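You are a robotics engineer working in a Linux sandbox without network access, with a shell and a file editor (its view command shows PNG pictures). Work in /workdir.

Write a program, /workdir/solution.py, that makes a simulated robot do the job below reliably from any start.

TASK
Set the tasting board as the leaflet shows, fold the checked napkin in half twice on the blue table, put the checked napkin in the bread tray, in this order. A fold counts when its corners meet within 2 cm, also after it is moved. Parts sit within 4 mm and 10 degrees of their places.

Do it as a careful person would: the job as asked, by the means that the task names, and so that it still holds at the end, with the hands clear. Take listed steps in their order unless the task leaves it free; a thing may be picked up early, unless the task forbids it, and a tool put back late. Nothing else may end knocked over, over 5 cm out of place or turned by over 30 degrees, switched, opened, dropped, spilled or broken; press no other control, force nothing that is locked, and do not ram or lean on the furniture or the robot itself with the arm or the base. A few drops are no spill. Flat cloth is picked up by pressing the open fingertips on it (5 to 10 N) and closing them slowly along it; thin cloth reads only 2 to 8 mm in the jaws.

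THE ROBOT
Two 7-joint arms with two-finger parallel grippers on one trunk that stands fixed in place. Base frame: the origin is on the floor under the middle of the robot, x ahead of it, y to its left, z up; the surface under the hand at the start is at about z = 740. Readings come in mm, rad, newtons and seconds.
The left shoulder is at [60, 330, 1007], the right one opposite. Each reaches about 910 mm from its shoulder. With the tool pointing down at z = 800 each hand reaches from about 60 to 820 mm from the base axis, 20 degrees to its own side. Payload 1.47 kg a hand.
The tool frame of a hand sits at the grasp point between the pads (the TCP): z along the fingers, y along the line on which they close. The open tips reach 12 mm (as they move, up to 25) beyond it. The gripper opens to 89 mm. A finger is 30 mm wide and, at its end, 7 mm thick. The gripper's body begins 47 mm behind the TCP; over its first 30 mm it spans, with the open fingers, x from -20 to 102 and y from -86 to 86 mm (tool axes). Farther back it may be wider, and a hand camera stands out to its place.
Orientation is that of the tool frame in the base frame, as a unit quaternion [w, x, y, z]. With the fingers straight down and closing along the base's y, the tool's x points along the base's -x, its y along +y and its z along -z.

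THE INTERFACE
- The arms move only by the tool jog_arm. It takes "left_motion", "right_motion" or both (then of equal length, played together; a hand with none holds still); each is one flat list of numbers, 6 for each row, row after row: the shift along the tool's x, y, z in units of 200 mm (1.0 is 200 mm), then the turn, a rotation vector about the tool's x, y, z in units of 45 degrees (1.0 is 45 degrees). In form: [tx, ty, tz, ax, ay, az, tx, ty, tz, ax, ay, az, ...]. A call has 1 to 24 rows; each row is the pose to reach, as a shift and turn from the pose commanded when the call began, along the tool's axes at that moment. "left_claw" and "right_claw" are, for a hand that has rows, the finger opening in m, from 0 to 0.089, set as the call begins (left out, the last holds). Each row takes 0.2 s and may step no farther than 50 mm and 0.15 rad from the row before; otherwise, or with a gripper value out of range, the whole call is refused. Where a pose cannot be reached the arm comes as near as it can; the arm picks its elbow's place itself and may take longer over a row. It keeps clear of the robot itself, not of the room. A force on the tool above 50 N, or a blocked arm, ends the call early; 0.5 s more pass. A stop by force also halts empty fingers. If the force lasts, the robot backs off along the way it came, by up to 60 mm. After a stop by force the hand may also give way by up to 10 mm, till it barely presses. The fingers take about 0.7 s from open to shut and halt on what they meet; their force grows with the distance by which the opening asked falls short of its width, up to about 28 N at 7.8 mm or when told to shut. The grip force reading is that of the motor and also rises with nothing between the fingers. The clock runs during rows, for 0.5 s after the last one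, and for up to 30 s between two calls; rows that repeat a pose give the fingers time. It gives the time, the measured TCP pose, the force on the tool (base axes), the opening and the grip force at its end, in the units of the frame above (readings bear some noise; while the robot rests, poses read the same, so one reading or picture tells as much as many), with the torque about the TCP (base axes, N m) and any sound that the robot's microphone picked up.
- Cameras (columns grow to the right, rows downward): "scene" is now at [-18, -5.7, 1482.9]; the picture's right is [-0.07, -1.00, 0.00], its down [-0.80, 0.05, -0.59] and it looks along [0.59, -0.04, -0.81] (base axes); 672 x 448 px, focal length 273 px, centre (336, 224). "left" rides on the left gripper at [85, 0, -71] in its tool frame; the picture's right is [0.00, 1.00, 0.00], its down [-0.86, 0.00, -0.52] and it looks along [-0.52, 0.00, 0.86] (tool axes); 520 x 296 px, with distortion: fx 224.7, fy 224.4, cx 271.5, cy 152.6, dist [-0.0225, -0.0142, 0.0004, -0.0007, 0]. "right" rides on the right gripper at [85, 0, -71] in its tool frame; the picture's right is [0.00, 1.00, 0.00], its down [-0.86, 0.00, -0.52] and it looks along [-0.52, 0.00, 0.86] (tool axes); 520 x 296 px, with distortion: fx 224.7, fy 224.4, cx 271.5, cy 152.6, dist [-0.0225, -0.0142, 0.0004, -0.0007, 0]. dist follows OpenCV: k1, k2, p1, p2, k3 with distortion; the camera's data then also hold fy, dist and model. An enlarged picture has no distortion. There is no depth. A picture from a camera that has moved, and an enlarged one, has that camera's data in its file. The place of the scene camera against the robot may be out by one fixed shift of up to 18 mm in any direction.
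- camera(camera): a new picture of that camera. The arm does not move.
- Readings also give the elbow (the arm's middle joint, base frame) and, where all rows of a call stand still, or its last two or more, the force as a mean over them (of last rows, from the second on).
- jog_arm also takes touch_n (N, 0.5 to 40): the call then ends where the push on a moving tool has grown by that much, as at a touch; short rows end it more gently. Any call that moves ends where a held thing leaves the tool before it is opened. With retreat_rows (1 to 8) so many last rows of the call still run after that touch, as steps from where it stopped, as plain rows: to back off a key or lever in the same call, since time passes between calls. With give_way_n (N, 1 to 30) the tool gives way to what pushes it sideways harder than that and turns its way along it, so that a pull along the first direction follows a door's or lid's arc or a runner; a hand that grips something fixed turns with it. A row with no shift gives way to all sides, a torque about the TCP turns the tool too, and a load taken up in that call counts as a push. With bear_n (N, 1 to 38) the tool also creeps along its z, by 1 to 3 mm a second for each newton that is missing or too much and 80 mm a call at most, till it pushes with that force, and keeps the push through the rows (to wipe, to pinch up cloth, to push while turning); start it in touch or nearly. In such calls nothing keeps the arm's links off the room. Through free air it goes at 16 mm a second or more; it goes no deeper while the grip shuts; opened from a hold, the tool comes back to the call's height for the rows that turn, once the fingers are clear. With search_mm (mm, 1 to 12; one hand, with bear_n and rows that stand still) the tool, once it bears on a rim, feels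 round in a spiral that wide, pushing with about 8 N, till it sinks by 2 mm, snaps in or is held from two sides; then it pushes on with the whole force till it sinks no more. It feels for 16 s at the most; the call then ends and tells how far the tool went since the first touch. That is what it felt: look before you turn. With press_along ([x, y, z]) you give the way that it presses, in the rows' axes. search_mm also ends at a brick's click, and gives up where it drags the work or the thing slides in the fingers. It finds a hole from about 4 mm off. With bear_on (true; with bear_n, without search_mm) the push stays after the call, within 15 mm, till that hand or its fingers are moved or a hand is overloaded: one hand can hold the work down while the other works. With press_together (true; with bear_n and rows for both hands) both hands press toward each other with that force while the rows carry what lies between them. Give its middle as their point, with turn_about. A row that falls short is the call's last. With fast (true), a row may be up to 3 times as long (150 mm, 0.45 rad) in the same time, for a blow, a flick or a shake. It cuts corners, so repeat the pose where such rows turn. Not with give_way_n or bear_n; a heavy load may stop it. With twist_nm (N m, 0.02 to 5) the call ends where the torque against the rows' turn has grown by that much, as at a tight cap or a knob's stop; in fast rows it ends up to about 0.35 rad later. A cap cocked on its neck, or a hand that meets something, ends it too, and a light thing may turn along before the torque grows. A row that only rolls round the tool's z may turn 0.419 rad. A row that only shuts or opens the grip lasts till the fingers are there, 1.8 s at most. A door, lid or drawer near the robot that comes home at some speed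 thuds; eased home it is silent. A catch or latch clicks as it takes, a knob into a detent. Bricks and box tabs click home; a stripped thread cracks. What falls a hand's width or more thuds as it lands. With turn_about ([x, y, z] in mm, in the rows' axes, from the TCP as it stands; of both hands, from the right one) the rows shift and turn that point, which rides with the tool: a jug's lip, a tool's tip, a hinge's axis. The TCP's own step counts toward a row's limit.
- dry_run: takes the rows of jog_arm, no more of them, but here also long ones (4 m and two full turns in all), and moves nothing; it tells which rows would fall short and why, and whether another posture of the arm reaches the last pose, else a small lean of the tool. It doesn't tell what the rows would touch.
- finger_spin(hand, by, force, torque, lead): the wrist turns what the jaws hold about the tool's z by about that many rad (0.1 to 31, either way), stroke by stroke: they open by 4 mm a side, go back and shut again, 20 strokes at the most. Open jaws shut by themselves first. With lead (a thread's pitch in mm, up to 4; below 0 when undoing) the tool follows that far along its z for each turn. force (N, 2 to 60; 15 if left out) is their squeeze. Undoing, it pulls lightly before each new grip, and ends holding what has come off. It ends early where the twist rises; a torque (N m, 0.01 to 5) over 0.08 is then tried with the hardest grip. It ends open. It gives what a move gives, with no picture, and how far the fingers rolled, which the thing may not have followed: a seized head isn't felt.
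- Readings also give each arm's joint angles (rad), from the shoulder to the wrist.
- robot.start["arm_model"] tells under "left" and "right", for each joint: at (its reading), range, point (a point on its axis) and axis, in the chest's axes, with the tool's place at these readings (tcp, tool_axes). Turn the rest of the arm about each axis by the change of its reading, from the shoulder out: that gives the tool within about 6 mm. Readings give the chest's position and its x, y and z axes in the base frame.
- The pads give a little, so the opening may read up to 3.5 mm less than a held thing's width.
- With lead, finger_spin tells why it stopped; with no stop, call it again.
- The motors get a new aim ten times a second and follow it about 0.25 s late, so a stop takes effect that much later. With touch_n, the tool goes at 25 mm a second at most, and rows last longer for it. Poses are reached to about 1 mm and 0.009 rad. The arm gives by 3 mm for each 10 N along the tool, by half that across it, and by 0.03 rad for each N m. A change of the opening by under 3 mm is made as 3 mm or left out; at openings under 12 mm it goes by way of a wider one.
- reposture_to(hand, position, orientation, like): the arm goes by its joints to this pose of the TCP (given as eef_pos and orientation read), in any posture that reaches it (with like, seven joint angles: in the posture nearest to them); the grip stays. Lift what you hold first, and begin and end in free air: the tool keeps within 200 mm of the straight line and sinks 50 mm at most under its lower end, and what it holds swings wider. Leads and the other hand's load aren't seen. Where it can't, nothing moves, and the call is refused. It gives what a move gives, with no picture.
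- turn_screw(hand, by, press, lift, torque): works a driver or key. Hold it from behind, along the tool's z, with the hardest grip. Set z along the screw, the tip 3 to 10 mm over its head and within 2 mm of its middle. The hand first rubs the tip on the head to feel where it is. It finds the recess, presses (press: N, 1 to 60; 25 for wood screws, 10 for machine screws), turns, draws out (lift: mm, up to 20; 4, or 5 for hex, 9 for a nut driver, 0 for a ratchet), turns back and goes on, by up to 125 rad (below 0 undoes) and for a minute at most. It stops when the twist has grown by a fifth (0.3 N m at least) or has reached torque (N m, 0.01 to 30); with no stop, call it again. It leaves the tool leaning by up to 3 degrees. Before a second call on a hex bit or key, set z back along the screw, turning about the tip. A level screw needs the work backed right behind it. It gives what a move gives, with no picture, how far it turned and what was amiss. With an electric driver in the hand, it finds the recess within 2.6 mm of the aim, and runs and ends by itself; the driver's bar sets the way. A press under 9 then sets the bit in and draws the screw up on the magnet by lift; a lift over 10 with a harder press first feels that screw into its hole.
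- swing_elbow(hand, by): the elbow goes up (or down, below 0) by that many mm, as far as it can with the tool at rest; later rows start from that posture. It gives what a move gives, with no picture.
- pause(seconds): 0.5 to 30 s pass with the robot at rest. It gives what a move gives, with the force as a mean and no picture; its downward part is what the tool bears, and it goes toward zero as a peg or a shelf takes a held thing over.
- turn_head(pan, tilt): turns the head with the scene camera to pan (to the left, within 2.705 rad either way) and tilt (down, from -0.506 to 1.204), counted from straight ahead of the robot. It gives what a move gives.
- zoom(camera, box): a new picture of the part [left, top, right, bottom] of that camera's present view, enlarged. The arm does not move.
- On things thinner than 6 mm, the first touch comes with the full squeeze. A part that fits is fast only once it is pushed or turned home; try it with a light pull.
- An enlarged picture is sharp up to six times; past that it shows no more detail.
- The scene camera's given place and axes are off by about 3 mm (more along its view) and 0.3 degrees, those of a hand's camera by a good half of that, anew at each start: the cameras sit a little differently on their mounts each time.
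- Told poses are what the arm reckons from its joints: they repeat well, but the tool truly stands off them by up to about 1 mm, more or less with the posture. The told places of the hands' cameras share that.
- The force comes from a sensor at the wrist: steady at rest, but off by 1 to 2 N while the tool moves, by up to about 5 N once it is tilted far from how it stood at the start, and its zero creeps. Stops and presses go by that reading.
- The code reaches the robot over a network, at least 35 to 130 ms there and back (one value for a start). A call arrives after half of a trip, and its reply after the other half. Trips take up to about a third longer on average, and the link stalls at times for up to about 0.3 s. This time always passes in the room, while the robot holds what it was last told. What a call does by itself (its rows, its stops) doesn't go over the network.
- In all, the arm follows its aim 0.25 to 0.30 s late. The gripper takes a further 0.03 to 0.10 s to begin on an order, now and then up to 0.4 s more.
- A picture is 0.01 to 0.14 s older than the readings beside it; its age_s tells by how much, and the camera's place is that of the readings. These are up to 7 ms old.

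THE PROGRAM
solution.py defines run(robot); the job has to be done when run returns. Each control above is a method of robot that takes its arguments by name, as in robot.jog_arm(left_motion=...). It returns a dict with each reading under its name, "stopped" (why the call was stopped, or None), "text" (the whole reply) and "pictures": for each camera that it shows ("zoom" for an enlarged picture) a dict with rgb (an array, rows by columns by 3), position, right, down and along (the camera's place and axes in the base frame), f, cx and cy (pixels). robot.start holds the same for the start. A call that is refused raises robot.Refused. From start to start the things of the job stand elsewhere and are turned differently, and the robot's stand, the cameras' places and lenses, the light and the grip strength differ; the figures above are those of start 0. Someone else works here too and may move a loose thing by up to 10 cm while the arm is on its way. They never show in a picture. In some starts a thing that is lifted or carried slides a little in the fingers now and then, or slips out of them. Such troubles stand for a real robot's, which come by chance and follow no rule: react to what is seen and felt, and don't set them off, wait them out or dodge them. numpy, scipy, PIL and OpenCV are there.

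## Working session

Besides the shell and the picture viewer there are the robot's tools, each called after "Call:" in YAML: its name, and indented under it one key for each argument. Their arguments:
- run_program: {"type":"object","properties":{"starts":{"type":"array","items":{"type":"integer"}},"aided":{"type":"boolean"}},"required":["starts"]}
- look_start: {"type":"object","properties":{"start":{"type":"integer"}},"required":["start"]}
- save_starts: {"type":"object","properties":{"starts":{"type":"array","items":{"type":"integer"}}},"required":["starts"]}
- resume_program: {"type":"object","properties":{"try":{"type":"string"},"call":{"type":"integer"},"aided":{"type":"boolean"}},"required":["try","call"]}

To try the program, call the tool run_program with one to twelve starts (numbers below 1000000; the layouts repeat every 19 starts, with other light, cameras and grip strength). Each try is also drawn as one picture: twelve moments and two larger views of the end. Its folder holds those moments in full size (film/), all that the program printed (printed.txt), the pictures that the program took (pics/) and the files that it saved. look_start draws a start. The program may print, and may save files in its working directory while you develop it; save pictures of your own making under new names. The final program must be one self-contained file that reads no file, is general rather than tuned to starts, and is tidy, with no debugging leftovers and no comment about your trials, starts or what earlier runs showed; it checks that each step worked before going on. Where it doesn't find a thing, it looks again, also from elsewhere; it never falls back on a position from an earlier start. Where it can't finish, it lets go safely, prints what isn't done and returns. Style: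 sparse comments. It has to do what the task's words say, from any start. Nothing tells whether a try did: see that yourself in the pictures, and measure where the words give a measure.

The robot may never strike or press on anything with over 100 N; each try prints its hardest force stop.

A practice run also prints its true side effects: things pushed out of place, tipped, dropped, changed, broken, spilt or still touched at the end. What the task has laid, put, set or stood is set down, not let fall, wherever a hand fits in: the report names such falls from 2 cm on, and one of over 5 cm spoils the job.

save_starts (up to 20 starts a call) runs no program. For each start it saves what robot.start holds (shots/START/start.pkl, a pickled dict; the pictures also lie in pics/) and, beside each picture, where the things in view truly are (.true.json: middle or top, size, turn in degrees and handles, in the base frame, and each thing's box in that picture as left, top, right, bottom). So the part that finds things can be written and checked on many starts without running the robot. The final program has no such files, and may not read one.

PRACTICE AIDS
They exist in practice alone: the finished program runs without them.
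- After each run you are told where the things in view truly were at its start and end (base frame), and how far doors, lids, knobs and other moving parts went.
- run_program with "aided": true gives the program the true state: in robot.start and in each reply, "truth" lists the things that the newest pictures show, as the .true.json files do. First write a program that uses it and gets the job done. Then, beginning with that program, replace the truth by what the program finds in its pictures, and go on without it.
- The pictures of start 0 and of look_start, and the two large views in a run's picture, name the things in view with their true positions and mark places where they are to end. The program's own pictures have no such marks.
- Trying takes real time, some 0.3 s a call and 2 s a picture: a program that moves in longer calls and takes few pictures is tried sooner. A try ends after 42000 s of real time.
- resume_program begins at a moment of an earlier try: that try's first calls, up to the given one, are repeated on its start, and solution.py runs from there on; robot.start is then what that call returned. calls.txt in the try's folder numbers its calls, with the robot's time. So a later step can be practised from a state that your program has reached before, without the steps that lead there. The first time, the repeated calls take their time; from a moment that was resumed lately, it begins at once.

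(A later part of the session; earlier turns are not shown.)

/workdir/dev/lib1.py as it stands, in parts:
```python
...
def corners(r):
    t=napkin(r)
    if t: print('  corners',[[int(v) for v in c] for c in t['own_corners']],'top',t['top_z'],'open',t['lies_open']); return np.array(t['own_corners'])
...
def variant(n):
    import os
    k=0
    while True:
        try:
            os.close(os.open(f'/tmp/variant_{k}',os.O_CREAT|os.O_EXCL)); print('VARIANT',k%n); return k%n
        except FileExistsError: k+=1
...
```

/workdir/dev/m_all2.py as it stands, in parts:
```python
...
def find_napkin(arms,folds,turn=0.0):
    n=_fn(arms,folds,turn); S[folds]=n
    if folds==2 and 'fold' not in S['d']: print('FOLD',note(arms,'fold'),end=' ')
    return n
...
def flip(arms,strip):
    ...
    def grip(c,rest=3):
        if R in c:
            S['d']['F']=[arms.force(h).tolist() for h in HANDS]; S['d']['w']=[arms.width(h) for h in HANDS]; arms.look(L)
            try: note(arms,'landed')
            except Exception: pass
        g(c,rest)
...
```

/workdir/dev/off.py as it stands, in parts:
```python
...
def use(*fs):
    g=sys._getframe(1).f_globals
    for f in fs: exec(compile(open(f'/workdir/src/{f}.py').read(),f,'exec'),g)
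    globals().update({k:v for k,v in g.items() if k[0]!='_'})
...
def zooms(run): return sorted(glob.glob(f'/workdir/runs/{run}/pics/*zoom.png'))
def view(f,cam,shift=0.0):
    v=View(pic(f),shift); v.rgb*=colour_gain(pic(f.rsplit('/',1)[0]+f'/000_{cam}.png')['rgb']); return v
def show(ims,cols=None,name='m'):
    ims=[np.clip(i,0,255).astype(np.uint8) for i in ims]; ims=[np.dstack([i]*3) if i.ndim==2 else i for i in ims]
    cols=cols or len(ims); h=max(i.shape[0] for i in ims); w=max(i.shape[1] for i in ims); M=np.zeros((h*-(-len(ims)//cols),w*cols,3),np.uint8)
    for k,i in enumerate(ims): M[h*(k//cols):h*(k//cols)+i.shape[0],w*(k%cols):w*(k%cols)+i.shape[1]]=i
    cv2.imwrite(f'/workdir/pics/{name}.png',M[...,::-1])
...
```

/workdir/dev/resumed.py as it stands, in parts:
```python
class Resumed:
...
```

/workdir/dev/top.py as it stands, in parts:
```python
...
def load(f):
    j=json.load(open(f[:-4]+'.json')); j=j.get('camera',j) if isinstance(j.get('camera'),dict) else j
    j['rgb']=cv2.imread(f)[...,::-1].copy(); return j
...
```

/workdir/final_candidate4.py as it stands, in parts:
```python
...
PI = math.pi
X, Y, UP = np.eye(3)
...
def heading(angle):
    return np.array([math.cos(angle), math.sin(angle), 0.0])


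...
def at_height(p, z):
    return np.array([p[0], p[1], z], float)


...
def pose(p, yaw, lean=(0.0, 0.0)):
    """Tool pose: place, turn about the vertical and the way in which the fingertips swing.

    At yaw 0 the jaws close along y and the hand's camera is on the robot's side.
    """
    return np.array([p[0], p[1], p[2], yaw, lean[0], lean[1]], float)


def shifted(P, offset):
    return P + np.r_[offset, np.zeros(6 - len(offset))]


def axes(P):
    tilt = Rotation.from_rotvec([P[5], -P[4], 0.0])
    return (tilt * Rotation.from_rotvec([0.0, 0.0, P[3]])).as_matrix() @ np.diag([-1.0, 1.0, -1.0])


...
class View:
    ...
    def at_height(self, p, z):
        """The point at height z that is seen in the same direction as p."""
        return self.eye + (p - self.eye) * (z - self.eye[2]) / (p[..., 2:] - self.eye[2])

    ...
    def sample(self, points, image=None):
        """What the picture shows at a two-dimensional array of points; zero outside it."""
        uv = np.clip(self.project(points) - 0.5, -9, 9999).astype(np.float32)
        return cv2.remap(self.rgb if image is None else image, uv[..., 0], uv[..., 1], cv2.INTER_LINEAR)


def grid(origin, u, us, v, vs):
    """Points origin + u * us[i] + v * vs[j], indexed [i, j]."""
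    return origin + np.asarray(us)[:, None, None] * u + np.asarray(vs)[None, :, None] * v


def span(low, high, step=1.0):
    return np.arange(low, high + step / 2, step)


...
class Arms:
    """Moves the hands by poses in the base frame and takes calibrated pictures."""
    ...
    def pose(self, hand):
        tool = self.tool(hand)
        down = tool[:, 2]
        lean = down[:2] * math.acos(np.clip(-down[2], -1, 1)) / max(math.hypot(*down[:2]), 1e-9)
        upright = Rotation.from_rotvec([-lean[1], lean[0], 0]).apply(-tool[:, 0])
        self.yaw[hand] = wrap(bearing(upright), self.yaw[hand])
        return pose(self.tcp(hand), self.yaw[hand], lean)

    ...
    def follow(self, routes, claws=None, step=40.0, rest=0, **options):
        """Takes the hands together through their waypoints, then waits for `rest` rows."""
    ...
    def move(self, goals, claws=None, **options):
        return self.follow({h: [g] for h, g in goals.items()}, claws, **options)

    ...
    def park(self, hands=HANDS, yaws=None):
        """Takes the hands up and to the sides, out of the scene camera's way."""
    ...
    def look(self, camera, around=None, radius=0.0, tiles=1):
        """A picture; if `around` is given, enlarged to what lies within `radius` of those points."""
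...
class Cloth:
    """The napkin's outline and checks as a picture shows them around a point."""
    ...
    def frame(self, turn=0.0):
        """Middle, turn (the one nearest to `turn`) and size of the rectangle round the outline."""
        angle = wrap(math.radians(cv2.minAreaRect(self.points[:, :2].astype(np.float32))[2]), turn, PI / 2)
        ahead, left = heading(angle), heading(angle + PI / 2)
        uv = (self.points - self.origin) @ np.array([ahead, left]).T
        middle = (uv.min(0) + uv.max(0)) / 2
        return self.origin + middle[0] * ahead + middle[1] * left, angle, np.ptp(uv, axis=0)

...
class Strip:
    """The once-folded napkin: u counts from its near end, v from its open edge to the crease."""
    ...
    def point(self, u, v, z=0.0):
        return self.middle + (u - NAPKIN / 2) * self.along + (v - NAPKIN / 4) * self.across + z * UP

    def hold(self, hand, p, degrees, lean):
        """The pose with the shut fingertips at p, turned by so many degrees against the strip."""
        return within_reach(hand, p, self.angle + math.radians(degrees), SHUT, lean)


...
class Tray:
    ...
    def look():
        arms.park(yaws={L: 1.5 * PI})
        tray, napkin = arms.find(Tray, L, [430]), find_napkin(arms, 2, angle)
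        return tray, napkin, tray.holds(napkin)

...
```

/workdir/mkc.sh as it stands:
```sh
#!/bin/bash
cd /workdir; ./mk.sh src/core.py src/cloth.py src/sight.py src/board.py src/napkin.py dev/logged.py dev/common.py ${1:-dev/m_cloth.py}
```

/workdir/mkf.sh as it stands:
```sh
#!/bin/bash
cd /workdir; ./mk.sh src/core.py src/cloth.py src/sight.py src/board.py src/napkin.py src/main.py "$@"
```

```bash
cd /workdir && ./mkf.sh && cp solution.py final_candidate5.py && for n in 220 221 222 223 224 225 228 230 237 239 249; do echo "== $n"; grep -n "carry" runs/187_start$n/log.txt | grep "draw_in\|let_go\|grip<pinch" | grep -v "camera\|zoom" | awk '{$1="";$2="";print}' | sed 's/<carry<put_in_tray//; s/<pinch_fold<carry//' | cut -c1-100 | head -8; done; cat dev/m_tow6.py; cat dev/t_routes2.py
```

```text
== 220
  grip<pinch | l [563.2, -51.6, 766.8] F[-0.3, 0.6, 7.3] w2.8
  draw_in | l [472.2, -79.6, 787.6] F[-0.2, 0.0, 0.5] w2.8
  draw_in | l [498.0, 70.3, 787.6] F[-0.7, -0.6, 0.1] w2.8
  draw_in | l [608.3, 122.7, 790.3] F[-0.6, -0.4, 0.3] w2.8
  draw_in | l [611.1, 139.0, 799.4] F[-0.5, -0.5, 0.1] w2.8
  draw_in | l [592.7, 227.0, 824.9] F[-0.5, -0.7, 0.2] w2.8
  draw_in | l [548.1, 337.1, 811.1] F[-0.4, -0.2, 0.3] w2.8
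  draw_in | l [485.5, 398.1, 786.5] F[0.0, -0.2, 0.1] w2.8
== 221
  grip<pinch | l [588.0, -10.2, 767.9] F[-0.6, -1.7, 7.2] w11.2
  draw_in | l [474.8, 67.8, 788.6] F[0.2, -0.2, 0.4] w9.6
  draw_in | l [506.5, 209.8, 795.6] F[0.4, 0.0, 0.3] w2.9
  draw_in | l [506.5, 220.6, 800.4] F[0.0, 0.1, 0.4] w2.9
  draw_in | l [508.5, 310.8, 825.4] F[0.2, 0.1, 0.6] w2.9
  draw_in | l [509.1, 426.3, 812.7] F[-0.1, 0.0, 0.4] w2.9
  draw_in | l [463.7, 501.1, 788.4] F[1.0, 0.0, 2.0] w2.9
  grip<let_go | l [462.4, 500.7, 787.6] F[0.2, 0.5, 0.4] w23.7
== 222
  grip<pinch | l [612.2, 52.5, 768.5] F[0.1, 1.0, 8.4] w3.2
  draw_in | l [534.8, 4.2, 789.5] F[0.0, 0.5, 1.1] w3.2
  draw_in | l [532.1, 153.9, 788.0] F[0.1, 0.7, 1.0] w3.2
  draw_in | l [601.3, 223.0, 798.9] F[-0.2, 0.3, 0.7] w3.2
  draw_in | l [616.3, 313.0, 826.6] F[-0.3, 0.7, 0.6] w3.2
  draw_in | l [635.0, 425.9, 812.2] F[0.0, 0.4, 0.7] w3.2
  draw_in | l [602.7, 517.8, 787.0] F[-0.1, 0.4, 1.1] w3.2
  grip<let_go | l [602.6, 518.0, 787.1] F[-0.3, 0.4, 0.9] w24.0
== 223
  grip<pinch | l [591.7, 67.5, 766.8] F[-0.6, -1.3, 6.5] w2.8
  draw_in | l [476.6, 160.0, 787.5] F[0.4, 0.2, -0.8] w2.8
  draw_in | l [543.5, 286.2, 787.4] F[0.4, 0.1, -0.9] w2.8
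  draw_in | l [545.9, 311.3, 797.1] F[0.4, 0.1, -0.8] w2.8
  draw_in | l [551.3, 401.7, 824.7] F[0.4, 0.0, -0.9] w2.8
  draw_in | l [560.1, 516.8, 810.8] F[0.5, 0.0, -0.8] w2.8
  draw_in | l [518.3, 603.4, 785.7] F[0.4, 0.1, -0.6] w2.8
  grip<let_go | l [519.2, 603.8, 785.7] F[0.4, 0.3, -0.7] w23.7
== 224
  grip<pinch | l [605.1, 10.3, 766.9] F[-1.0, -1.1, 7.0] w2.8
  draw_in | l [494.5, 53.6, 787.1] F[0.5, -0.1, 0.7] w2.8
  draw_in | l [588.7, 169.1, 786.6] F[0.4, 0.0, 0.6] w2.8
  draw_in | l [644.2, 228.5, 801.6] F[0.2, -0.1, 0.4] w2.8
  draw_in | l [626.6, 314.7, 824.8] F[0.2, -0.1, 0.3] w2.8
  draw_in | l [598.2, 428.3, 811.1] F[0.6, -0.4, 0.2] w2.8
  draw_in | l [541.3, 494.8, 787.3] F[0.7, -0.1, 0.5] w2.8
  grip<let_go | l [541.3, 494.8, 787.2] F[0.4, 0.0, 0.6] w24.0
== 225
  grip<pinch | l [595.1, -11.4, 767.0] F[-0.3, -0.7, 6.7] w2.9
  draw_in | l [480.0, 79.6, 787.6] F[0.8, 0.1, -0.5] w2.9
  draw_in | l [563.7, 200.4, 786.7] F[1.0, -0.3, -0.5] w2.9
  draw_in | l [570.7, 230.9, 796.0] F[1.0, 0.1, -0.6] w2.9
  draw_in | l [593.4, 316.1, 825.0] F[0.8, -0.1, -0.4] w2.9
  draw_in | l [620.9, 429.2, 811.5] F[0.7, 0.3, -0.2] w2.9
  draw_in | l [595.9, 521.3, 785.9] F[0.9, -0.1, -0.3] w2.9
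  grip<let_go | l [596.3, 521.2, 785.9] F[0.9, 0.2, -0.2] w24.0
== 228
  grip<pinch | l [595.9, -13.2, 767.7] F[-0.7, -0.4, 7.6] w4.1
  draw_in | l [505.7, -44.7, 788.2] F[-0.5, -0.3, 0.0] w2.7
  draw_in | l [529.2, 101.4, 787.4] F[-0.8, -0.3, 0.3] w2.7
  draw_in | l [615.2, 150.0, 798.9] F[-0.7, 0.2, -0.1] w2.7
  draw_in | l [618.0, 245.8, 825.4] F[-0.6, 0.3, 0.0] w2.7
  draw_in | l [625.0, 359.6, 812.8] F[-0.6, -0.2, -0.1] w2.7
  draw_in | l [586.1, 438.1, 786.9] F[-1.1, 0.4, -0.1] w2.7
  grip<let_go | l [586.0, 438.1, 787.1] F[-0.6, 0.4, 0.0] w24.0
== 230
  grip<pinch | l [555.7, -43.3, 767.1] F[0.2, -1.2, 6.6] w3.1
  draw_in | l [502.9, -128.6, 787.5] F[0.2, -0.5, -0.3] w2.9
  draw_in | l [453.6, 12.0, 786.7] F[0.0, -0.3, 0.1] w2.9
  draw_in | l [568.5, 88.0, 791.3] F[0.0, -0.6, 0.0] w2.9
  draw_in | l [573.2, 96.5, 797.1] F[-0.1, -0.5, 0.0] w2.9
  draw_in | l [606.1, 181.7, 825.0] F[-0.1, -0.6, 0.0] w2.9
  draw_in | l [648.2, 287.7, 811.3] F[-0.1, -0.5, -0.2] w2.9
  draw_in | l [636.5, 384.2, 787.0] F[0.2, -0.6, 0.1] w2.9
== 237
  grip<pinch | l [573.9, 2.3, 767.9] F[-1.2, -1.4, 7.3] w10.6
  draw_in | l [459.2, 94.7, 787.1] F[-0.3, 0.3, -0.3] w9.9
  draw_in | l [550.8, 202.0, 788.1] F[-0.3, 0.2, 0.2] w2.3
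  draw_in | l [542.6, 254.2, 801.7] F[-0.1, 0.4, 0.3] w2.3
  draw_in | l [520.1, 343.6, 825.5] F[0.1, 0.2, -0.1] w2.3
  draw_in | l [497.2, 455.1, 811.9] F[0.1, 0.2, -0.1] w2.3
  draw_in | l [436.7, 520.8, 787.0] F[0.2, 0.1, 0.1] w2.3
  grip<let_go | l [436.8, 520.8, 787.1] F[0.0, 0.0, 0.2] w23.6
== 239
  grip<pinch | l [562.2, -56.3, 766.9] F[-1.3, -0.7, 6.8] w2.8
  draw_in | l [469.1, -72.4, 787.6] F[-0.2, -0.7, 0.2] w2.8
  draw_in | l [507.0, 72.5, 786.1] F[-0.2, -0.6, 0.5] w2.8
  draw_in | l [606.7, 133.6, 796.8] F[-0.3, -0.8, 0.4] w2.8
  draw_in | l [608.7, 138.2, 799.1] F[-0.4, -0.6, 0.1] w2.8
  draw_in | l [587.9, 227.1, 825.1] F[-0.3, -0.7, 0.1] w2.8
  draw_in | l [544.4, 335.2, 811.4] F[-0.1, -0.6, 0.2] w2.8
  draw_in | l [477.7, 395.7, 786.4] F[0.0, -0.6, 0.3] w2.8
== 249
  grip<pinch | l [560.3, -44.0, 767.3] F[-1.3, -1.1, 7.1] w3.2
  draw_in | l [501.1, -125.2, 787.7] F[0.1, -0.1, 0.3] w2.8
  draw_in | l [459.7, 18.4, 787.6] F[0.1, -0.6, -0.2] w2.8
  draw_in | l [574.5, 89.1, 791.0] F[-0.3, -0.4, 0.1] w2.8
  draw_in | l [581.4, 102.5, 801.2] F[-0.2, -0.3, 0.0] w2.8
  draw_in | l [614.3, 186.6, 824.8] F[-0.2, -0.1, 0.1] w2.8
  draw_in | l [656.8, 293.1, 811.5] F[0.0, -0.2, 0.2] w2.8
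  draw_in | l [643.9, 380.0, 788.1] F[-0.1, -0.2, 0.0] w2.8

def tow(start, outward, tray, v={}):
    way = heading(bearing(tray.way) + v.get('way',0.05))
    turn = late = outward + SLANT
    middle, yaw, route = start[:3] - TRAIL * heading(turn), start[3] - turn, []
    for _ in range(300):
        rest = tray.centre + v.get('side',-21) * tray.side + v.get('far',0)*tray.way - middle
        ahead, aside = rest @ way, rest @ np.cross(UP, way)
        if ahead < 2:
            break
        steer = math.atan2(aside, max(35, v.get('look',0.2) * ahead)) if ahead > 35 else v.get('swing',0.45)
        turn += np.clip(bearing(way) + steer - turn, -v.get('right',0.2), v.get('left',0.08))
        late += (turn - late) / v.get('lag',4)
        middle = middle + 5 * heading(turn)
        hand = middle + TRAIL * heading(turn)
        high = np.interp(tray.distance(hand), *v.get('prof',([45, 90], [LIFT, 20]))); lift = np.interp(ahead, v.get('down',[5, 50]), [v.get('end',19), high])
        route.append(pose(at_height(hand, start[2] + lift), yaw + late))
    return route[::-2][::-1]


def offs(robot,tag,full=False):
    t=truth(robot,'checked napkin'); C=np.array(t['own_corners'],float)[[1,2,0,3]]
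    a=bearing(C.mean(0)-np.array(t['centre']))-PI/4
    d=heading(a); c=np.cross(d,UP); I=lambda v:np.round(v).astype(int).tolist(); D=C[:3]-C[3]
    print(f"{I(D@d)}{I(D@c)}={round(max(np.linalg.norm(p-q) for p in C for q in C))}".replace(' ','') if full else f"{I(D@d)[1]}/{I(D@c)[0]},{I(D@c)[2]}",f"({round(math.degrees(a))+90},z{round(C[3,2])-740})",end=' '); return np.array(t['centre'])

def run(robot):
    global SLANT,LIFT,BITE,OFF_MIDDLE
    V=eval(open('/tmp/variants').read()); v=V[variant(len(V))]; print(v)
    robot=Logged(Resumed(robot)); arms=Arms(robot); SLANT=v.get('slant',SLANT); LIFT=v.get('LIFT',LIFT)
    def snap(tag,full=False): arms.look('scene',offs(robot,tag,full),150)
    arms.asked[L]=0; arms.yaw[L]=1.75*PI; base=shifted(arms.pose(L),-7*UP); t=truth(robot,'bread tray'); outward=base[3]-PI/2
    tray=Tray.__new__(Tray); tray.centre=at_height(t.get('top') or t['centre'],770)
    tray.way=heading(wrap(math.radians(t['yaw']),PI/2,PI/2)); tray.side=np.cross(UP,tray.way)
    print('w',arms.width(L),end=' '); snap('P',True)
    route=tow(base,outward,tray,v); D=np.array([tray.distance(P[:3]) for P in route]); rim=max(1,int(np.argmax(D<75)))
    cuts=sorted({0,rim,*[int(np.argmax(D<d))+1 for d in v.get('at',[45,30,15,0,-15,-40])],*[len(route)-k for k in v.get('cuts',[9,4])],len(route)})
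    for a,b in zip(cuts,cuts[1:]):
        arms.follow({L:route[a:b]},step=v.get('step',8)); t=truth(robot,'bread tray')
        print(f'd{D[b-1]:.0f} z{arms.tcp(L)[2]-SHUT:.0f}',np.round(np.array(t.get('top') or t['centre'])-tray.centre)[:2].astype(int).tolist(),str(arms.force(L).round(1).tolist()).replace(' ',''),end='; ')
        if v.get('sideview'):
            p=route[int(np.argmax(D<15))][:3]
            if b==rim:
                d=heading(0.35); P=pose(at_height(p-150*d,805),2*PI+.35,.7*d)
                arms.follow({R:[pose([420,-150,960],2*PI),shifted(P,100*UP),P]})
            elif D[b-1]>-50 and b<len(route)-9: arms.look(R,[at_height(p,740),at_height(p,800)],55)
    print('w',arms.width(L),end=' ')
    if v.get('sideview'): arms.park([R])
    let_go(arms,[L]); arms.park([L],{L:1.5*PI}); snap('END',True)
exec(open('/workdir/dev/t_tray3.py').read().split('F=[f')[0])
def one(run):
    run=os.path.basename(run); r='/workdir/runs/'+run; P=sorted(glob.glob(f'{r}/pics/*_scene.png')); L_=[f for f in sorted(glob.glob(f'{r}/pics/*_left.png')) if f<P[-1]][-1]
    w=v([p for p in P if p<L_][-2]); tray=Tray(w); n=Cloth(view([z for z in zooms(run) if z<L_][-1],'scene'),[520,100,749],500,2.0); middle,angle,size=n.frame(PI/4)
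    spot=middle-heading(angle)*(size[0]/2-BITE)+heading(angle-PI/2)*OFF_MIDDLE; base=pose(at_height(spot,766),angle+1.5*PI); route=tow(base,angle+PI,tray)
    o=at_height(middle,745); k=2.6; G=grid(o,-X,span(-260,330,k),-Y,span(-420,470,k)); px=lambda p:(int((o[1]-p[1]+420)/k),int((o[0]-p[0]+260)/k))
    im=np.ascontiguousarray(np.clip(w.sample(G)*1.3,0,255).astype(np.uint8))
    for Q in route:
        cv2.circle(im,px(Q),1,(0,255,0) if Q[2]<787 else (255,255,0) if Q[2]<811 else (0,255,255),-1)
        for a,c in((-35,135),(-35,-45)): cv2.circle(im,px(Q[:3]+a*heading(Q[3]+PI/2)+c*heading(Q[3]+PI)),0,(255,255,255),-1)
    cv2.putText(im,run[9:],(3,14),0,.5,(255,255,0))
    return int(run[9:])%19,round(tray.distance(middle)),round(apart(base,SHOULDERS[L])),round(apart(np.array(route),SHOULDERS[L]).max()),im
res=sorted(Pool(4).map(one,sys.argv[1:]),key=lambda x:x[1]); print([x[:4] for x in res]); show([x[4] for x in res[:8]],4)
```

```bash
cd /workdir && for r in runs/{121,125,143,147,157,163,169,184,187}_start*; do [ -f $r/log.txt ] || continue; w=$(grep "grip<pinch<pinch_fold<carry" $r/log.txt | head -1 | awk '{print $NF}'); e=$(grep -B1 "grip<let_go<carry" $r/log.txt | head -1 | awk '{print $NF}'); n=${r##*start}; echo -n "${r:5:3}_$n(L$((n%19))):${w#w}>${e#w} "; done; echo; ls runs/187_start223 runs/187_start223/film
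```

```text
121_125(L11):> 121_126(L12):> 121_127(L13):> 121_128(L14):3.1>2.9 121_129(L15):9.6>2.9 121_130(L16):8.0>2.9 121_131(L17):3.2>2.9 121_132(L18):3.2>3.2 121_133(L0):11.2>2.9 121_134(L1):9.6>4.0 121_135(L2):2.7>2.3 121_136(L3):2.8>2.8 125_134(L1):2.8>2.8 125_137(L4):10.8>2.8 125_138(L5):3.3>3.3 125_139(L6):> 125_140(L7):3.3>3.3 125_141(L8):3.1>2.7 125_142(L9):12.0>2.9 125_143(L10):8.1>2.9 125_144(L11):7.2>2.8 125_145(L12):2.7>2.7 125_146(L13):> 125_147(L14):10.9>2.7 143_139(L6):7.7>2.9 143_144(L11):10.8>10.8 143_146(L13):11.5>2.9 143_147(L14):2.7>2.7 143_148(L15):4.3>2.3 143_149(L16):8.8>2.8 143_150(L17):3.1>2.7 143_151(L18):3.2>2.8 143_152(L0):3.0>2.7 143_153(L1):7.7>3.2 143_154(L2):3.1>3.1 143_158(L6):3.8>3.2 147_159(L7):11.2>2.4 147_160(L8):3.2>2.9 147_161(L9):7.2>2.9 147_162(L10):3.3>2.7 147_163(L11):6.6>2.7 147_164(L12):2.7>2.7 147_165(L13):2.9>2.9 147_166(L14):2.9>2.9 147_167(L15):3.1>2.7 147_168(L16):8.4>2.9 147_169(L17):8.5>3.2 147_170(L18):10.4>10.8 157_171(L0):4.0>3.6 157_172(L1):3.1>3.1 157_173(L2):7.5>2.9 157_174(L3):3.2>2.9 157_175(L4):3.2>2.7 157_176(L5):2.8>2.8 157_177(L6):3.2>3.2 157_178(L7):2.8>2.8 157_179(L8):2.8>2.8 157_180(L9):11.2>9.9 157_181(L10):10.4>9.6 157_182(L11):4.5>2.8 187_220(L11):2.8>2.8 187_221(L12):11.2>2.9 187_222(L13):3.2>3.2 187_223(L14):2.8>2.8 187_224(L15):2.8>2.8 187_225(L16):2.9>2.9 187_226(L17):> 187_228(L0):4.1>2.7 187_230(L2):3.1>2.9 187_237(L9):10.6>2.3 187_239(L11):2.8>2.8 187_249(L2):3.2>2.8 
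runs/187_start223:
calls.txt
data.json
film
film.png
log.txt
pics
printed.txt
solution.py

runs/187_start223/film:
00_0s.png
01_38s.png
02_80s.png
03_124s.png
04_179s.png
05_249s.png
06_389s.png
07_444s.png
08_492s.png
09_530s.png
10_553s.png
11_553s.png
```

```bash
cd /workdir && cat > dev/t_end.py <<'E'
from off import *
use('core','cloth','sight')
ims=[]
for run in sys.argv[1:]:
    Z=zooms(run); r='/workdir/runs/'+run
    L_=sorted(glob.glob(f'{r}/pics/*_left.png'))[-1]
    a=cv2.resize(view(L_,'left').rgb*1.3,None,fx=1.15,fy=1.15)
    ims.append(a)
    for f in ([z for z in Z if z<L_][-1],Z[-1]):
        v=view(f,'scene'); n=Cloth(v,[520,200,749],600,2.0); m,an,s=n.frame(PI/4 if f!=Z[-1] else -PI/2)
        im=np.ascontiguousarray(v.sample(grid(m,-heading(an),span(-120,120,.7),-heading(an+PI/2),span(-120,120,.7)))*1.4)
        cv2.putText(im,run[9:],(3,14),0,.5,(255,255,0)); ims.append(im)
rows=[np.hstack([i[:340] for i in ims[k:k+3]]) for k in range(0,len(ims),3)]
show(rows,1)
E
python dev/t_end.py 187_start221 187_start223 187_start237 187_start222
```

```text
(no output)
```

View /workdir/pics/m.png

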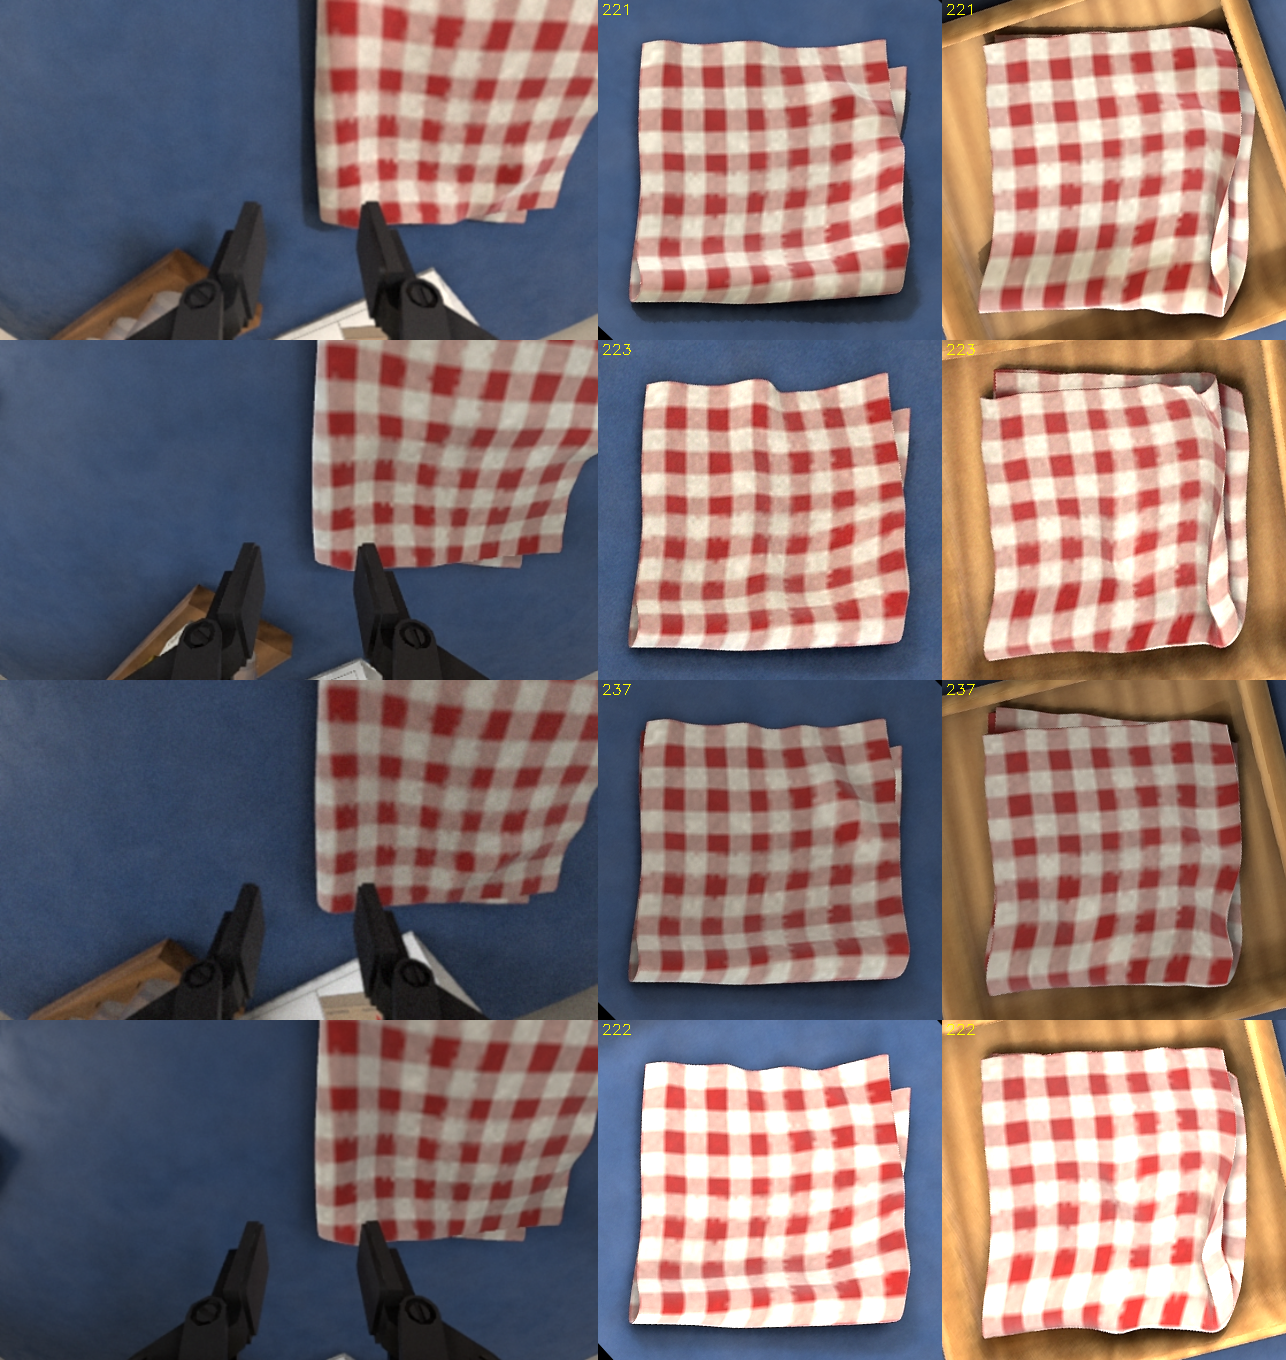

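```bash
cd /workdir && cat > dev/t_187b.py <<'E'
import json,glob,numpy as np
A={}
for f in sorted(glob.glob('/workdir/runs/187_*/data.json')):
    d=json.load(open(f)); n=int(f.split('start')[1].split('/')[0]); s=''
    for k in('strip','held','landed','fold'):
        if k in d:
            F=np.array(d[k]); A.setdefault(k,[]).append(F); s+=f" {k} {np.round(F[0]-F[1]).astype(int).tolist()}"
    F=np.array(d['strip']); print(n,s,'C0-C3',np.round(F[2]-F[3]).astype(int).tolist(),d['w'],np.round(d['F']).astype(int).tolist())
for k,v in A.items(): print(k,np.mean(v,0).round(1).tolist(),'sd',np.std(v,0).round(1).tolist())
E
python dev/t_187b.py
```

```text
220  strip [11, -10, 0] held [13, -7, -7] landed [11, 11, -6] fold [3, 7, -4] C0-C3 [12, -4, 1] [2.1, 2.3] [[3, -3, -1], [-2, 2, 2]]
221  strip [12, -8, 1] held [13, -8, -7] landed [1, 6, -2] fold [4, 6, -5] C0-C3 [12, -2, 1] [2.0, 2.3] [[1, -1, 0], [0, 1, 0]]
222  strip [10, -7, 1] held [11, -7, -9] landed [2, 6, -2] fold [4, 7, -5] C0-C3 [9, -6, 1] [2.4, 2.0] [[3, -2, 0], [-3, 2, 1]]
223  strip [11, -6, 1] held [13, -8, -9] landed [9, 11, -5] fold [2, 6, -3] C0-C3 [11, -5, 1] [2.0, 2.4] [[4, -2, -2], [-2, 2, 2]]
224  strip [10, -8, 0] held [11, -8, -7] landed [28, 4, -15] fold [4, 4, -7] C0-C3 [10, -4, 1] [2.0, 2.4] [[0, 0, 1], [-1, 1, 0]]
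225  strip [12, -9, 1] held [13, -6, -7] landed [2, 9, -3] fold [4, 7, -2] C0-C3 [12, -4, 1] [1.9, 1.9] [[3, -2, -1], [-2, 2, 1]]
228  strip [11, -7, 1] held [13, -8, -6] landed [0, 6, -2] fold [1, 5, -5] C0-C3 [11, -4, 1] [2.0, 2.4] [[2, -1, 0], [-2, 2, 1]]
230  strip [11, -8, 0] held [12, -8, -8] landed [2, 6, -1] fold [4, 6, -3] C0-C3 [11, -6, 1] [2.4, 2.4] [[2, -2, -1], [-2, 2, 1]]
237  strip [10, -10, 0] held [11, -8, -9] landed [4, 8, -2] fold [4, 6, -6] C0-C3 [11, -9, 1] [2.3, 1.9] [[2, -2, -1], [-2, 2, 1]]
239  strip [10, -11, 0] held [10, -7, -6] landed [2, 6, -1] fold [4, 6, -7] C0-C3 [11, -6, 1] [2.0, 2.4] [[2, -3, 0], [-3, 2, 1]]
249  strip [11, -7, 1] held [12, -6, -6] landed [1, 6, -3] fold [2, 5, -3] C0-C3 [10, -7, 1] [2.5, 2.5] [[1, -1, 0], [0, 1, 0]]
strip [[9.7, -5.6, 0.5], [-1.1, 2.8, 0.0], [372.9, -2.4, 1.0], [362.1, 2.6, 0.0]] sd [[1.0, 1.2, 0.5], [1.0, 1.6, 0.0], [1.0, 1.6, 0.0], [1.0, 1.7, 0.0]]
held [[17.7, 4.1, 2.5], [5.7, 11.6, 9.8], [370.3, -3.3, 1.0], [359.8, 2.1, 0.0]] sd [[1.3, 0.6, 0.9], [1.2, 1.0, 0.9], [1.1, 1.8, 0.0], [0.9, 1.8, 0.0]]
landed [[368.9, 3.5, 14.3], [363.2, -3.8, 18.1], [369.6, -6.2, 1.3], [359.1, -0.4, 0.0]] sd [[1.8, 1.8, 1.8], [7.7, 2.5, 4.3], [2.4, 2.8, 0.4], [1.8, 2.2, 0.0]]
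fold [[372.2, -2.9, 1.2], [369.0, -8.9, 5.7], [369.9, -6.7, 1.0], [359.2, -0.7, -0.1]] sd [[1.8, 1.1, 0.4], [1.3, 1.6, 1.4], [2.2, 2.1, 0.0], [1.6, 2.0, 0.3]]
```

```bash
cd /workdir && cat dev/m_rel.py; grep -n "first_fold\|second_fold" runs/187_start223/log.txt | sed -n '18,45p' | cut -c1-210; python -c "
import json;d=json.load(open('/workdir/runs/187_start223/data.json'));print(d['mid'],d['shift'])"; cat dev/m_carry.py
```

```text
def offs(robot,tag,full=False):
    t=truth(robot,'checked napkin'); C=np.array(t['own_corners'],float)[[1,2,0,3]]
    a=bearing(C.mean(0)-np.array(t['centre']))-PI/4
    d=heading(a); c=np.cross(d,UP); I=lambda v:np.round(v).astype(int).tolist(); D=C[:3]-C[3]
    print(f"{I(D@d)}{I(D@c)}={round(max(np.linalg.norm(p-q) for p in C for q in C))}".replace(' ','') if full else f"{I(D@d)[1]}/{I(D@c)[0]},{I(D@c)[2]}",f"({round(math.degrees(a))+90},z{round(C[3,2])-740})",end=' '); return np.array(t['centre'])

def run(robot):
    V=eval(open('/tmp/variants').read()); v=V[variant(len(V))]; print(v)
    robot=Resumed(robot); arms=Arms(robot); arms.yaw={L:.75*PI,R:1.2}
    along,across=heading(PI/4),heading(-PI/4); offs(robot,'',True)
    for g in v: arms.grip(g,rest=1); offs(robot,'',True)
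    out = -arms.tool(L)[:, 2]
    away = {R: (25 * UP, 70 * UP - 20 * along, 130 * UP - 120 * along),
            L: (25 * out + 10 * along, 70 * out + 20 * along, 150 * out - 40 * across)}
    arms.follow({h: [shifted(arms.pose(h), step) for step in away[h]] for h in HANDS}, step=15)
    offs(robot,'',True)
341:341 jog_ar pinch<first_fold<fold_napkin | l [491.7, 303.3, 766.3] F[-0.4, -0.4, 8.6] w11.2 | r [513.2, -18.8, 766.5] F[-0.4, 0.8, 8.8] w13.2
342:342 jog_ar pinch<first_fold<fold_napkin | l [490.7, 303.7, 765.8] F[0.6, -0.6, 6.4] w2.4 | r [512.7, -19.1, 766.0] F[0.6, 1.0, 6.9] w2.0
343:343 jog_ar grip<pinch<first_fold<fold_napkin | l [490.7, 303.7, 765.8] F[0.5, -0.7, 6.3] w2.4 | r [512.7, -19.1, 766.0] F[0.5, 1.0, 6.7] w2.0
344:344 jog_ar pinch<first_fold<fold_napkin | l [489.6, 304.3, 774.1] F[0.4, -2.0, -0.5] w2.4 | r [510.3, -19.7, 772.9] F[-0.1, 2.3, 0.2] w2.0
345:345 jog_ar first_fold<fold_napkin | l [522.7, 289.7, 963.1] F[0.2, -0.2, -0.6] w2.4 | r [308.8, 48.5, 963.7] F[0.2, 0.2, 0.0] w2.0
346:346 jog_ar first_fold<fold_napkin | l [681.7, 126.8, 774.1] F[0.0, 0.1, -0.4] w2.4 | r [454.1, -102.1, 775.8] F[-0.1, 0.7, 0.5] w2.0
347:347 jog_ar grip<let_go<first_fold<fold_napkin | l [681.7, 127.0, 775.2] F[0.2, 0.2, -0.6] w24.4
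348:348 jog_ar let_go<first_fold<fold_napkin | l [681.8, 127.0, 874.1] F[0.3, 0.0, -1.1] w24.4
349:349 jog_ar park<second_fold<fold_napkin | l [258.8, 597.9, 962.5] F[0.6, 0.0, -0.6] w24.4
353:353 jog_ar take_open_corner<take_open_corner<second_fold<fold_napkin | r [468.7, 2.9, 865.8] F[-0.1, 0.2, 0.0] w2.0
354:354 jog_ar take_open_corner<take_open_corner<second_fold<fold_napkin | l [321.9, 39.9, 856.8] F[0.6, -0.1, -0.5] w84.8
355:355 swing_ take_open_corner<take_open_corner<second_fold<fold_napkin
356:356 jog_ar take_open_corner<take_open_corner<second_fold<fold_napkin | l [320.5, -1.0, 806.5] F[0.8, -0.2, -0.4] w84.8
357:357 jog_ar take_open_corner<take_open_corner<second_fold<fold_napkin | l [367.8, -0.1, 775.5] F[0.7, 0.0, -0.3] w84.8
358:358 jog_ar grip<take_open_corner<take_open_corner<second_fold | l [367.7, -0.1, 775.5] F[0.7, 0.1, -0.5] w60.1
359:359 jog_ar grip<take_open_corner<take_open_corner<second_fold | l [367.7, -0.1, 775.5] F[0.8, -0.1, -0.3] w40.0
360:360 jog_ar grip<take_open_corner<take_open_corner<second_fold | l [367.7, -0.1, 775.6] F[0.7, -0.1, -0.3] w20.0
361:361 jog_ar grip<take_open_corner<take_open_corner<second_fold | l [367.8, -0.1, 775.5] F[0.7, -0.2, -0.4] w2.0
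362:362 jog_ar grip<take_open_corner<take_open_corner<second_fold | l [367.7, -0.1, 775.5] F[0.8, -0.1, -0.3] w2.0
364:364 jog_ar flip<flip<second_fold<fold_napkin | l [556.8, 169.4, 857.9] F[2.4, -2.2, -1.4] w2.0 | r [635.9, 83.1, 861.2] F[-2.2, 2.0, 1.3] w2.0
365:365 jog_ar flip<flip<second_fold<fold_napkin | l [607.9, 222.7, 781.1] F[3.7, -2.5, -1.7] w2.0 | r [678.6, 138.1, 778.4] F[-2.5, 2.3, 1.8] w2.4
370:370 jog_ar flip<flip<second_fold<fold_napkin | l [558.3, 322.6, 911.4] F[0.6, 0.2, -0.5] w16.0 | r [594.5, 52.2, 907.2] F[-0.3, 0.1, 0.3] w24.4
371:371 jog_ar park<second_fold<fold_napkin | l [260.0, 599.9, 960.8] F[0.6, 0.2, -0.6] w16.0 | r [258.6, -599.8, 960.3] F[-0.2, -0.1, 0.5] w24.4
372:372 repost park<second_fold<fold_napkin
373:373 repost park<second_fold<fold_napkin
[520.0, 60.0, 741.0] [2.7462808818798656, -1.2668006964403062, -8.426420633401904]


def spread(robot,tag,a):
    C=corners(robot)[[1,2,0,3]]; d=heading(a); c=np.cross(d,UP); I=lambda v:np.round(v).astype(int).tolist(); D=C[:3]-C[3]
    print(tag,f"{I(D@d)}{I(D@c)}".replace(' ',''),'=',round(max(np.linalg.norm(p-q) for p in C for q in C)),end=' ')
_ch=check_hold
def check_hold(arms,hands):
    print(*[arms.width(h) for h in hands],end=' ')
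    if list(hands)==[L]: arms.look(L); spread(arms.robot,'',arms.pose(L)[3]+PI/2)
    _ch(arms,hands)
def run(robot):
    robot=Logged(Resumed(robot)); arms=Arms(robot)
    t=truth(robot,'bread tray'); arms.shift['scene']=at_height(np.array(t.get('top') or t['centre'])-Tray(arms.look('scene')).centre,0)
    arms.move({L:pose([400,250,900],1.5*PI)},{L:89},rest=2); arms.calibrate_hand(L); arms.park([L],{L:1.5*PI})
    a=find_napkin(arms,2,PI/4).frame(PI/4)[1]; spread(robot,'FOLD',a); print()
    put_in_tray(arms,a); n=find_napkin(arms,2); m,b,s=n.frame(-PI/2); spread(robot,'TRAY',b)
```

```bash
cd /workdir && cat > dev/m_hand.py <<'E'


def take_open_corner(arms, strip, V):
    def raised(u, v, share):
        return foot + Rotation.from_rotvec(-share * PI / 2 * hinge).apply(strip.point(u, v) - foot)
    foot, hinge, left = strip.point(V.get('foot',10), 0), heading(strip.angle - PI / 4), heading(strip.angle + PI / 4)
    sh=V.get('share',1)
    raising = [strip.hold(R, raised(20, 158, sh*t) + 10 * (1 - t) * UP + t*(V.get('up',0)*UP+V.get('h',0)*hinge), 180 - 45 * t, -V.get('rlean',0.6) * t * hinge)
               for t in span(0, 1, 0.25)]
    arms.follow({R: raising[1:]}, step=15, rest=2)
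    goal = strip.hold(L, raised(*V.get('G',(31, 52)), 1) - V.get('side',4) * left, 135, hinge)
    before = shifted(goal, -55 * axes(goal)[:, 2])
    approach = [pose(at_height(before[:3] + 40 * hinge + 190 * left, 900), goal[3]),
                shifted(before, 40 * left + 50 * UP), before]
    arms.follow({L: approach[:2]}, {L: 85})
    arms.last = arms.robot.swing_elbow(hand=L, by=300)
    arms.move({L: before}); arms.look(L,raised(31,52,1),60)
    arms.move({L: goal}, step=15, rest=1)
    for opening in (60, 40, 20, 0, 0):
        arms.grip({L: opening}, rest=0)
    arms.look(L)
def offs(robot,s,tag):
    C=corners(robot)[[1,2,0,3]]; I=lambda v:np.round(v).astype(int).tolist(); D=(C[:3]-C[3])@np.c_[s.along,s.across,UP]
    print(tag,str(I(D.T)).replace(' ',''),'C1-C2',I(D[0]-D[1]),'=',round(max(np.linalg.norm(p-q) for p in C for q in C)),end=' ')
def run(robot):
    V=eval(open('/tmp/variants').read()); v=V[variant(len(V))]; print(v)
    robot=Resumed(robot); arms=Arms(robot); arms.asked[R]=0; arms.yaw[R]=1.25*PI
    strip=Strip(np.array(v.get('mid',[520.,60,741])))
    take_open_corner(arms,strip,v); flip(arms,strip); arms.park(); offs(robot,strip,'FOLD'); find_napkin(arms,2,strip.angle)
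E
./mkc.sh dev/m_hand.py; rm -f /tmp/variant_*; echo "[dict(side=16),dict(side=-8),dict(share=.85),dict(h=-10),dict(up=10),dict(rlean=.35)]" > /tmp/variants
```

```text
(no output)
```

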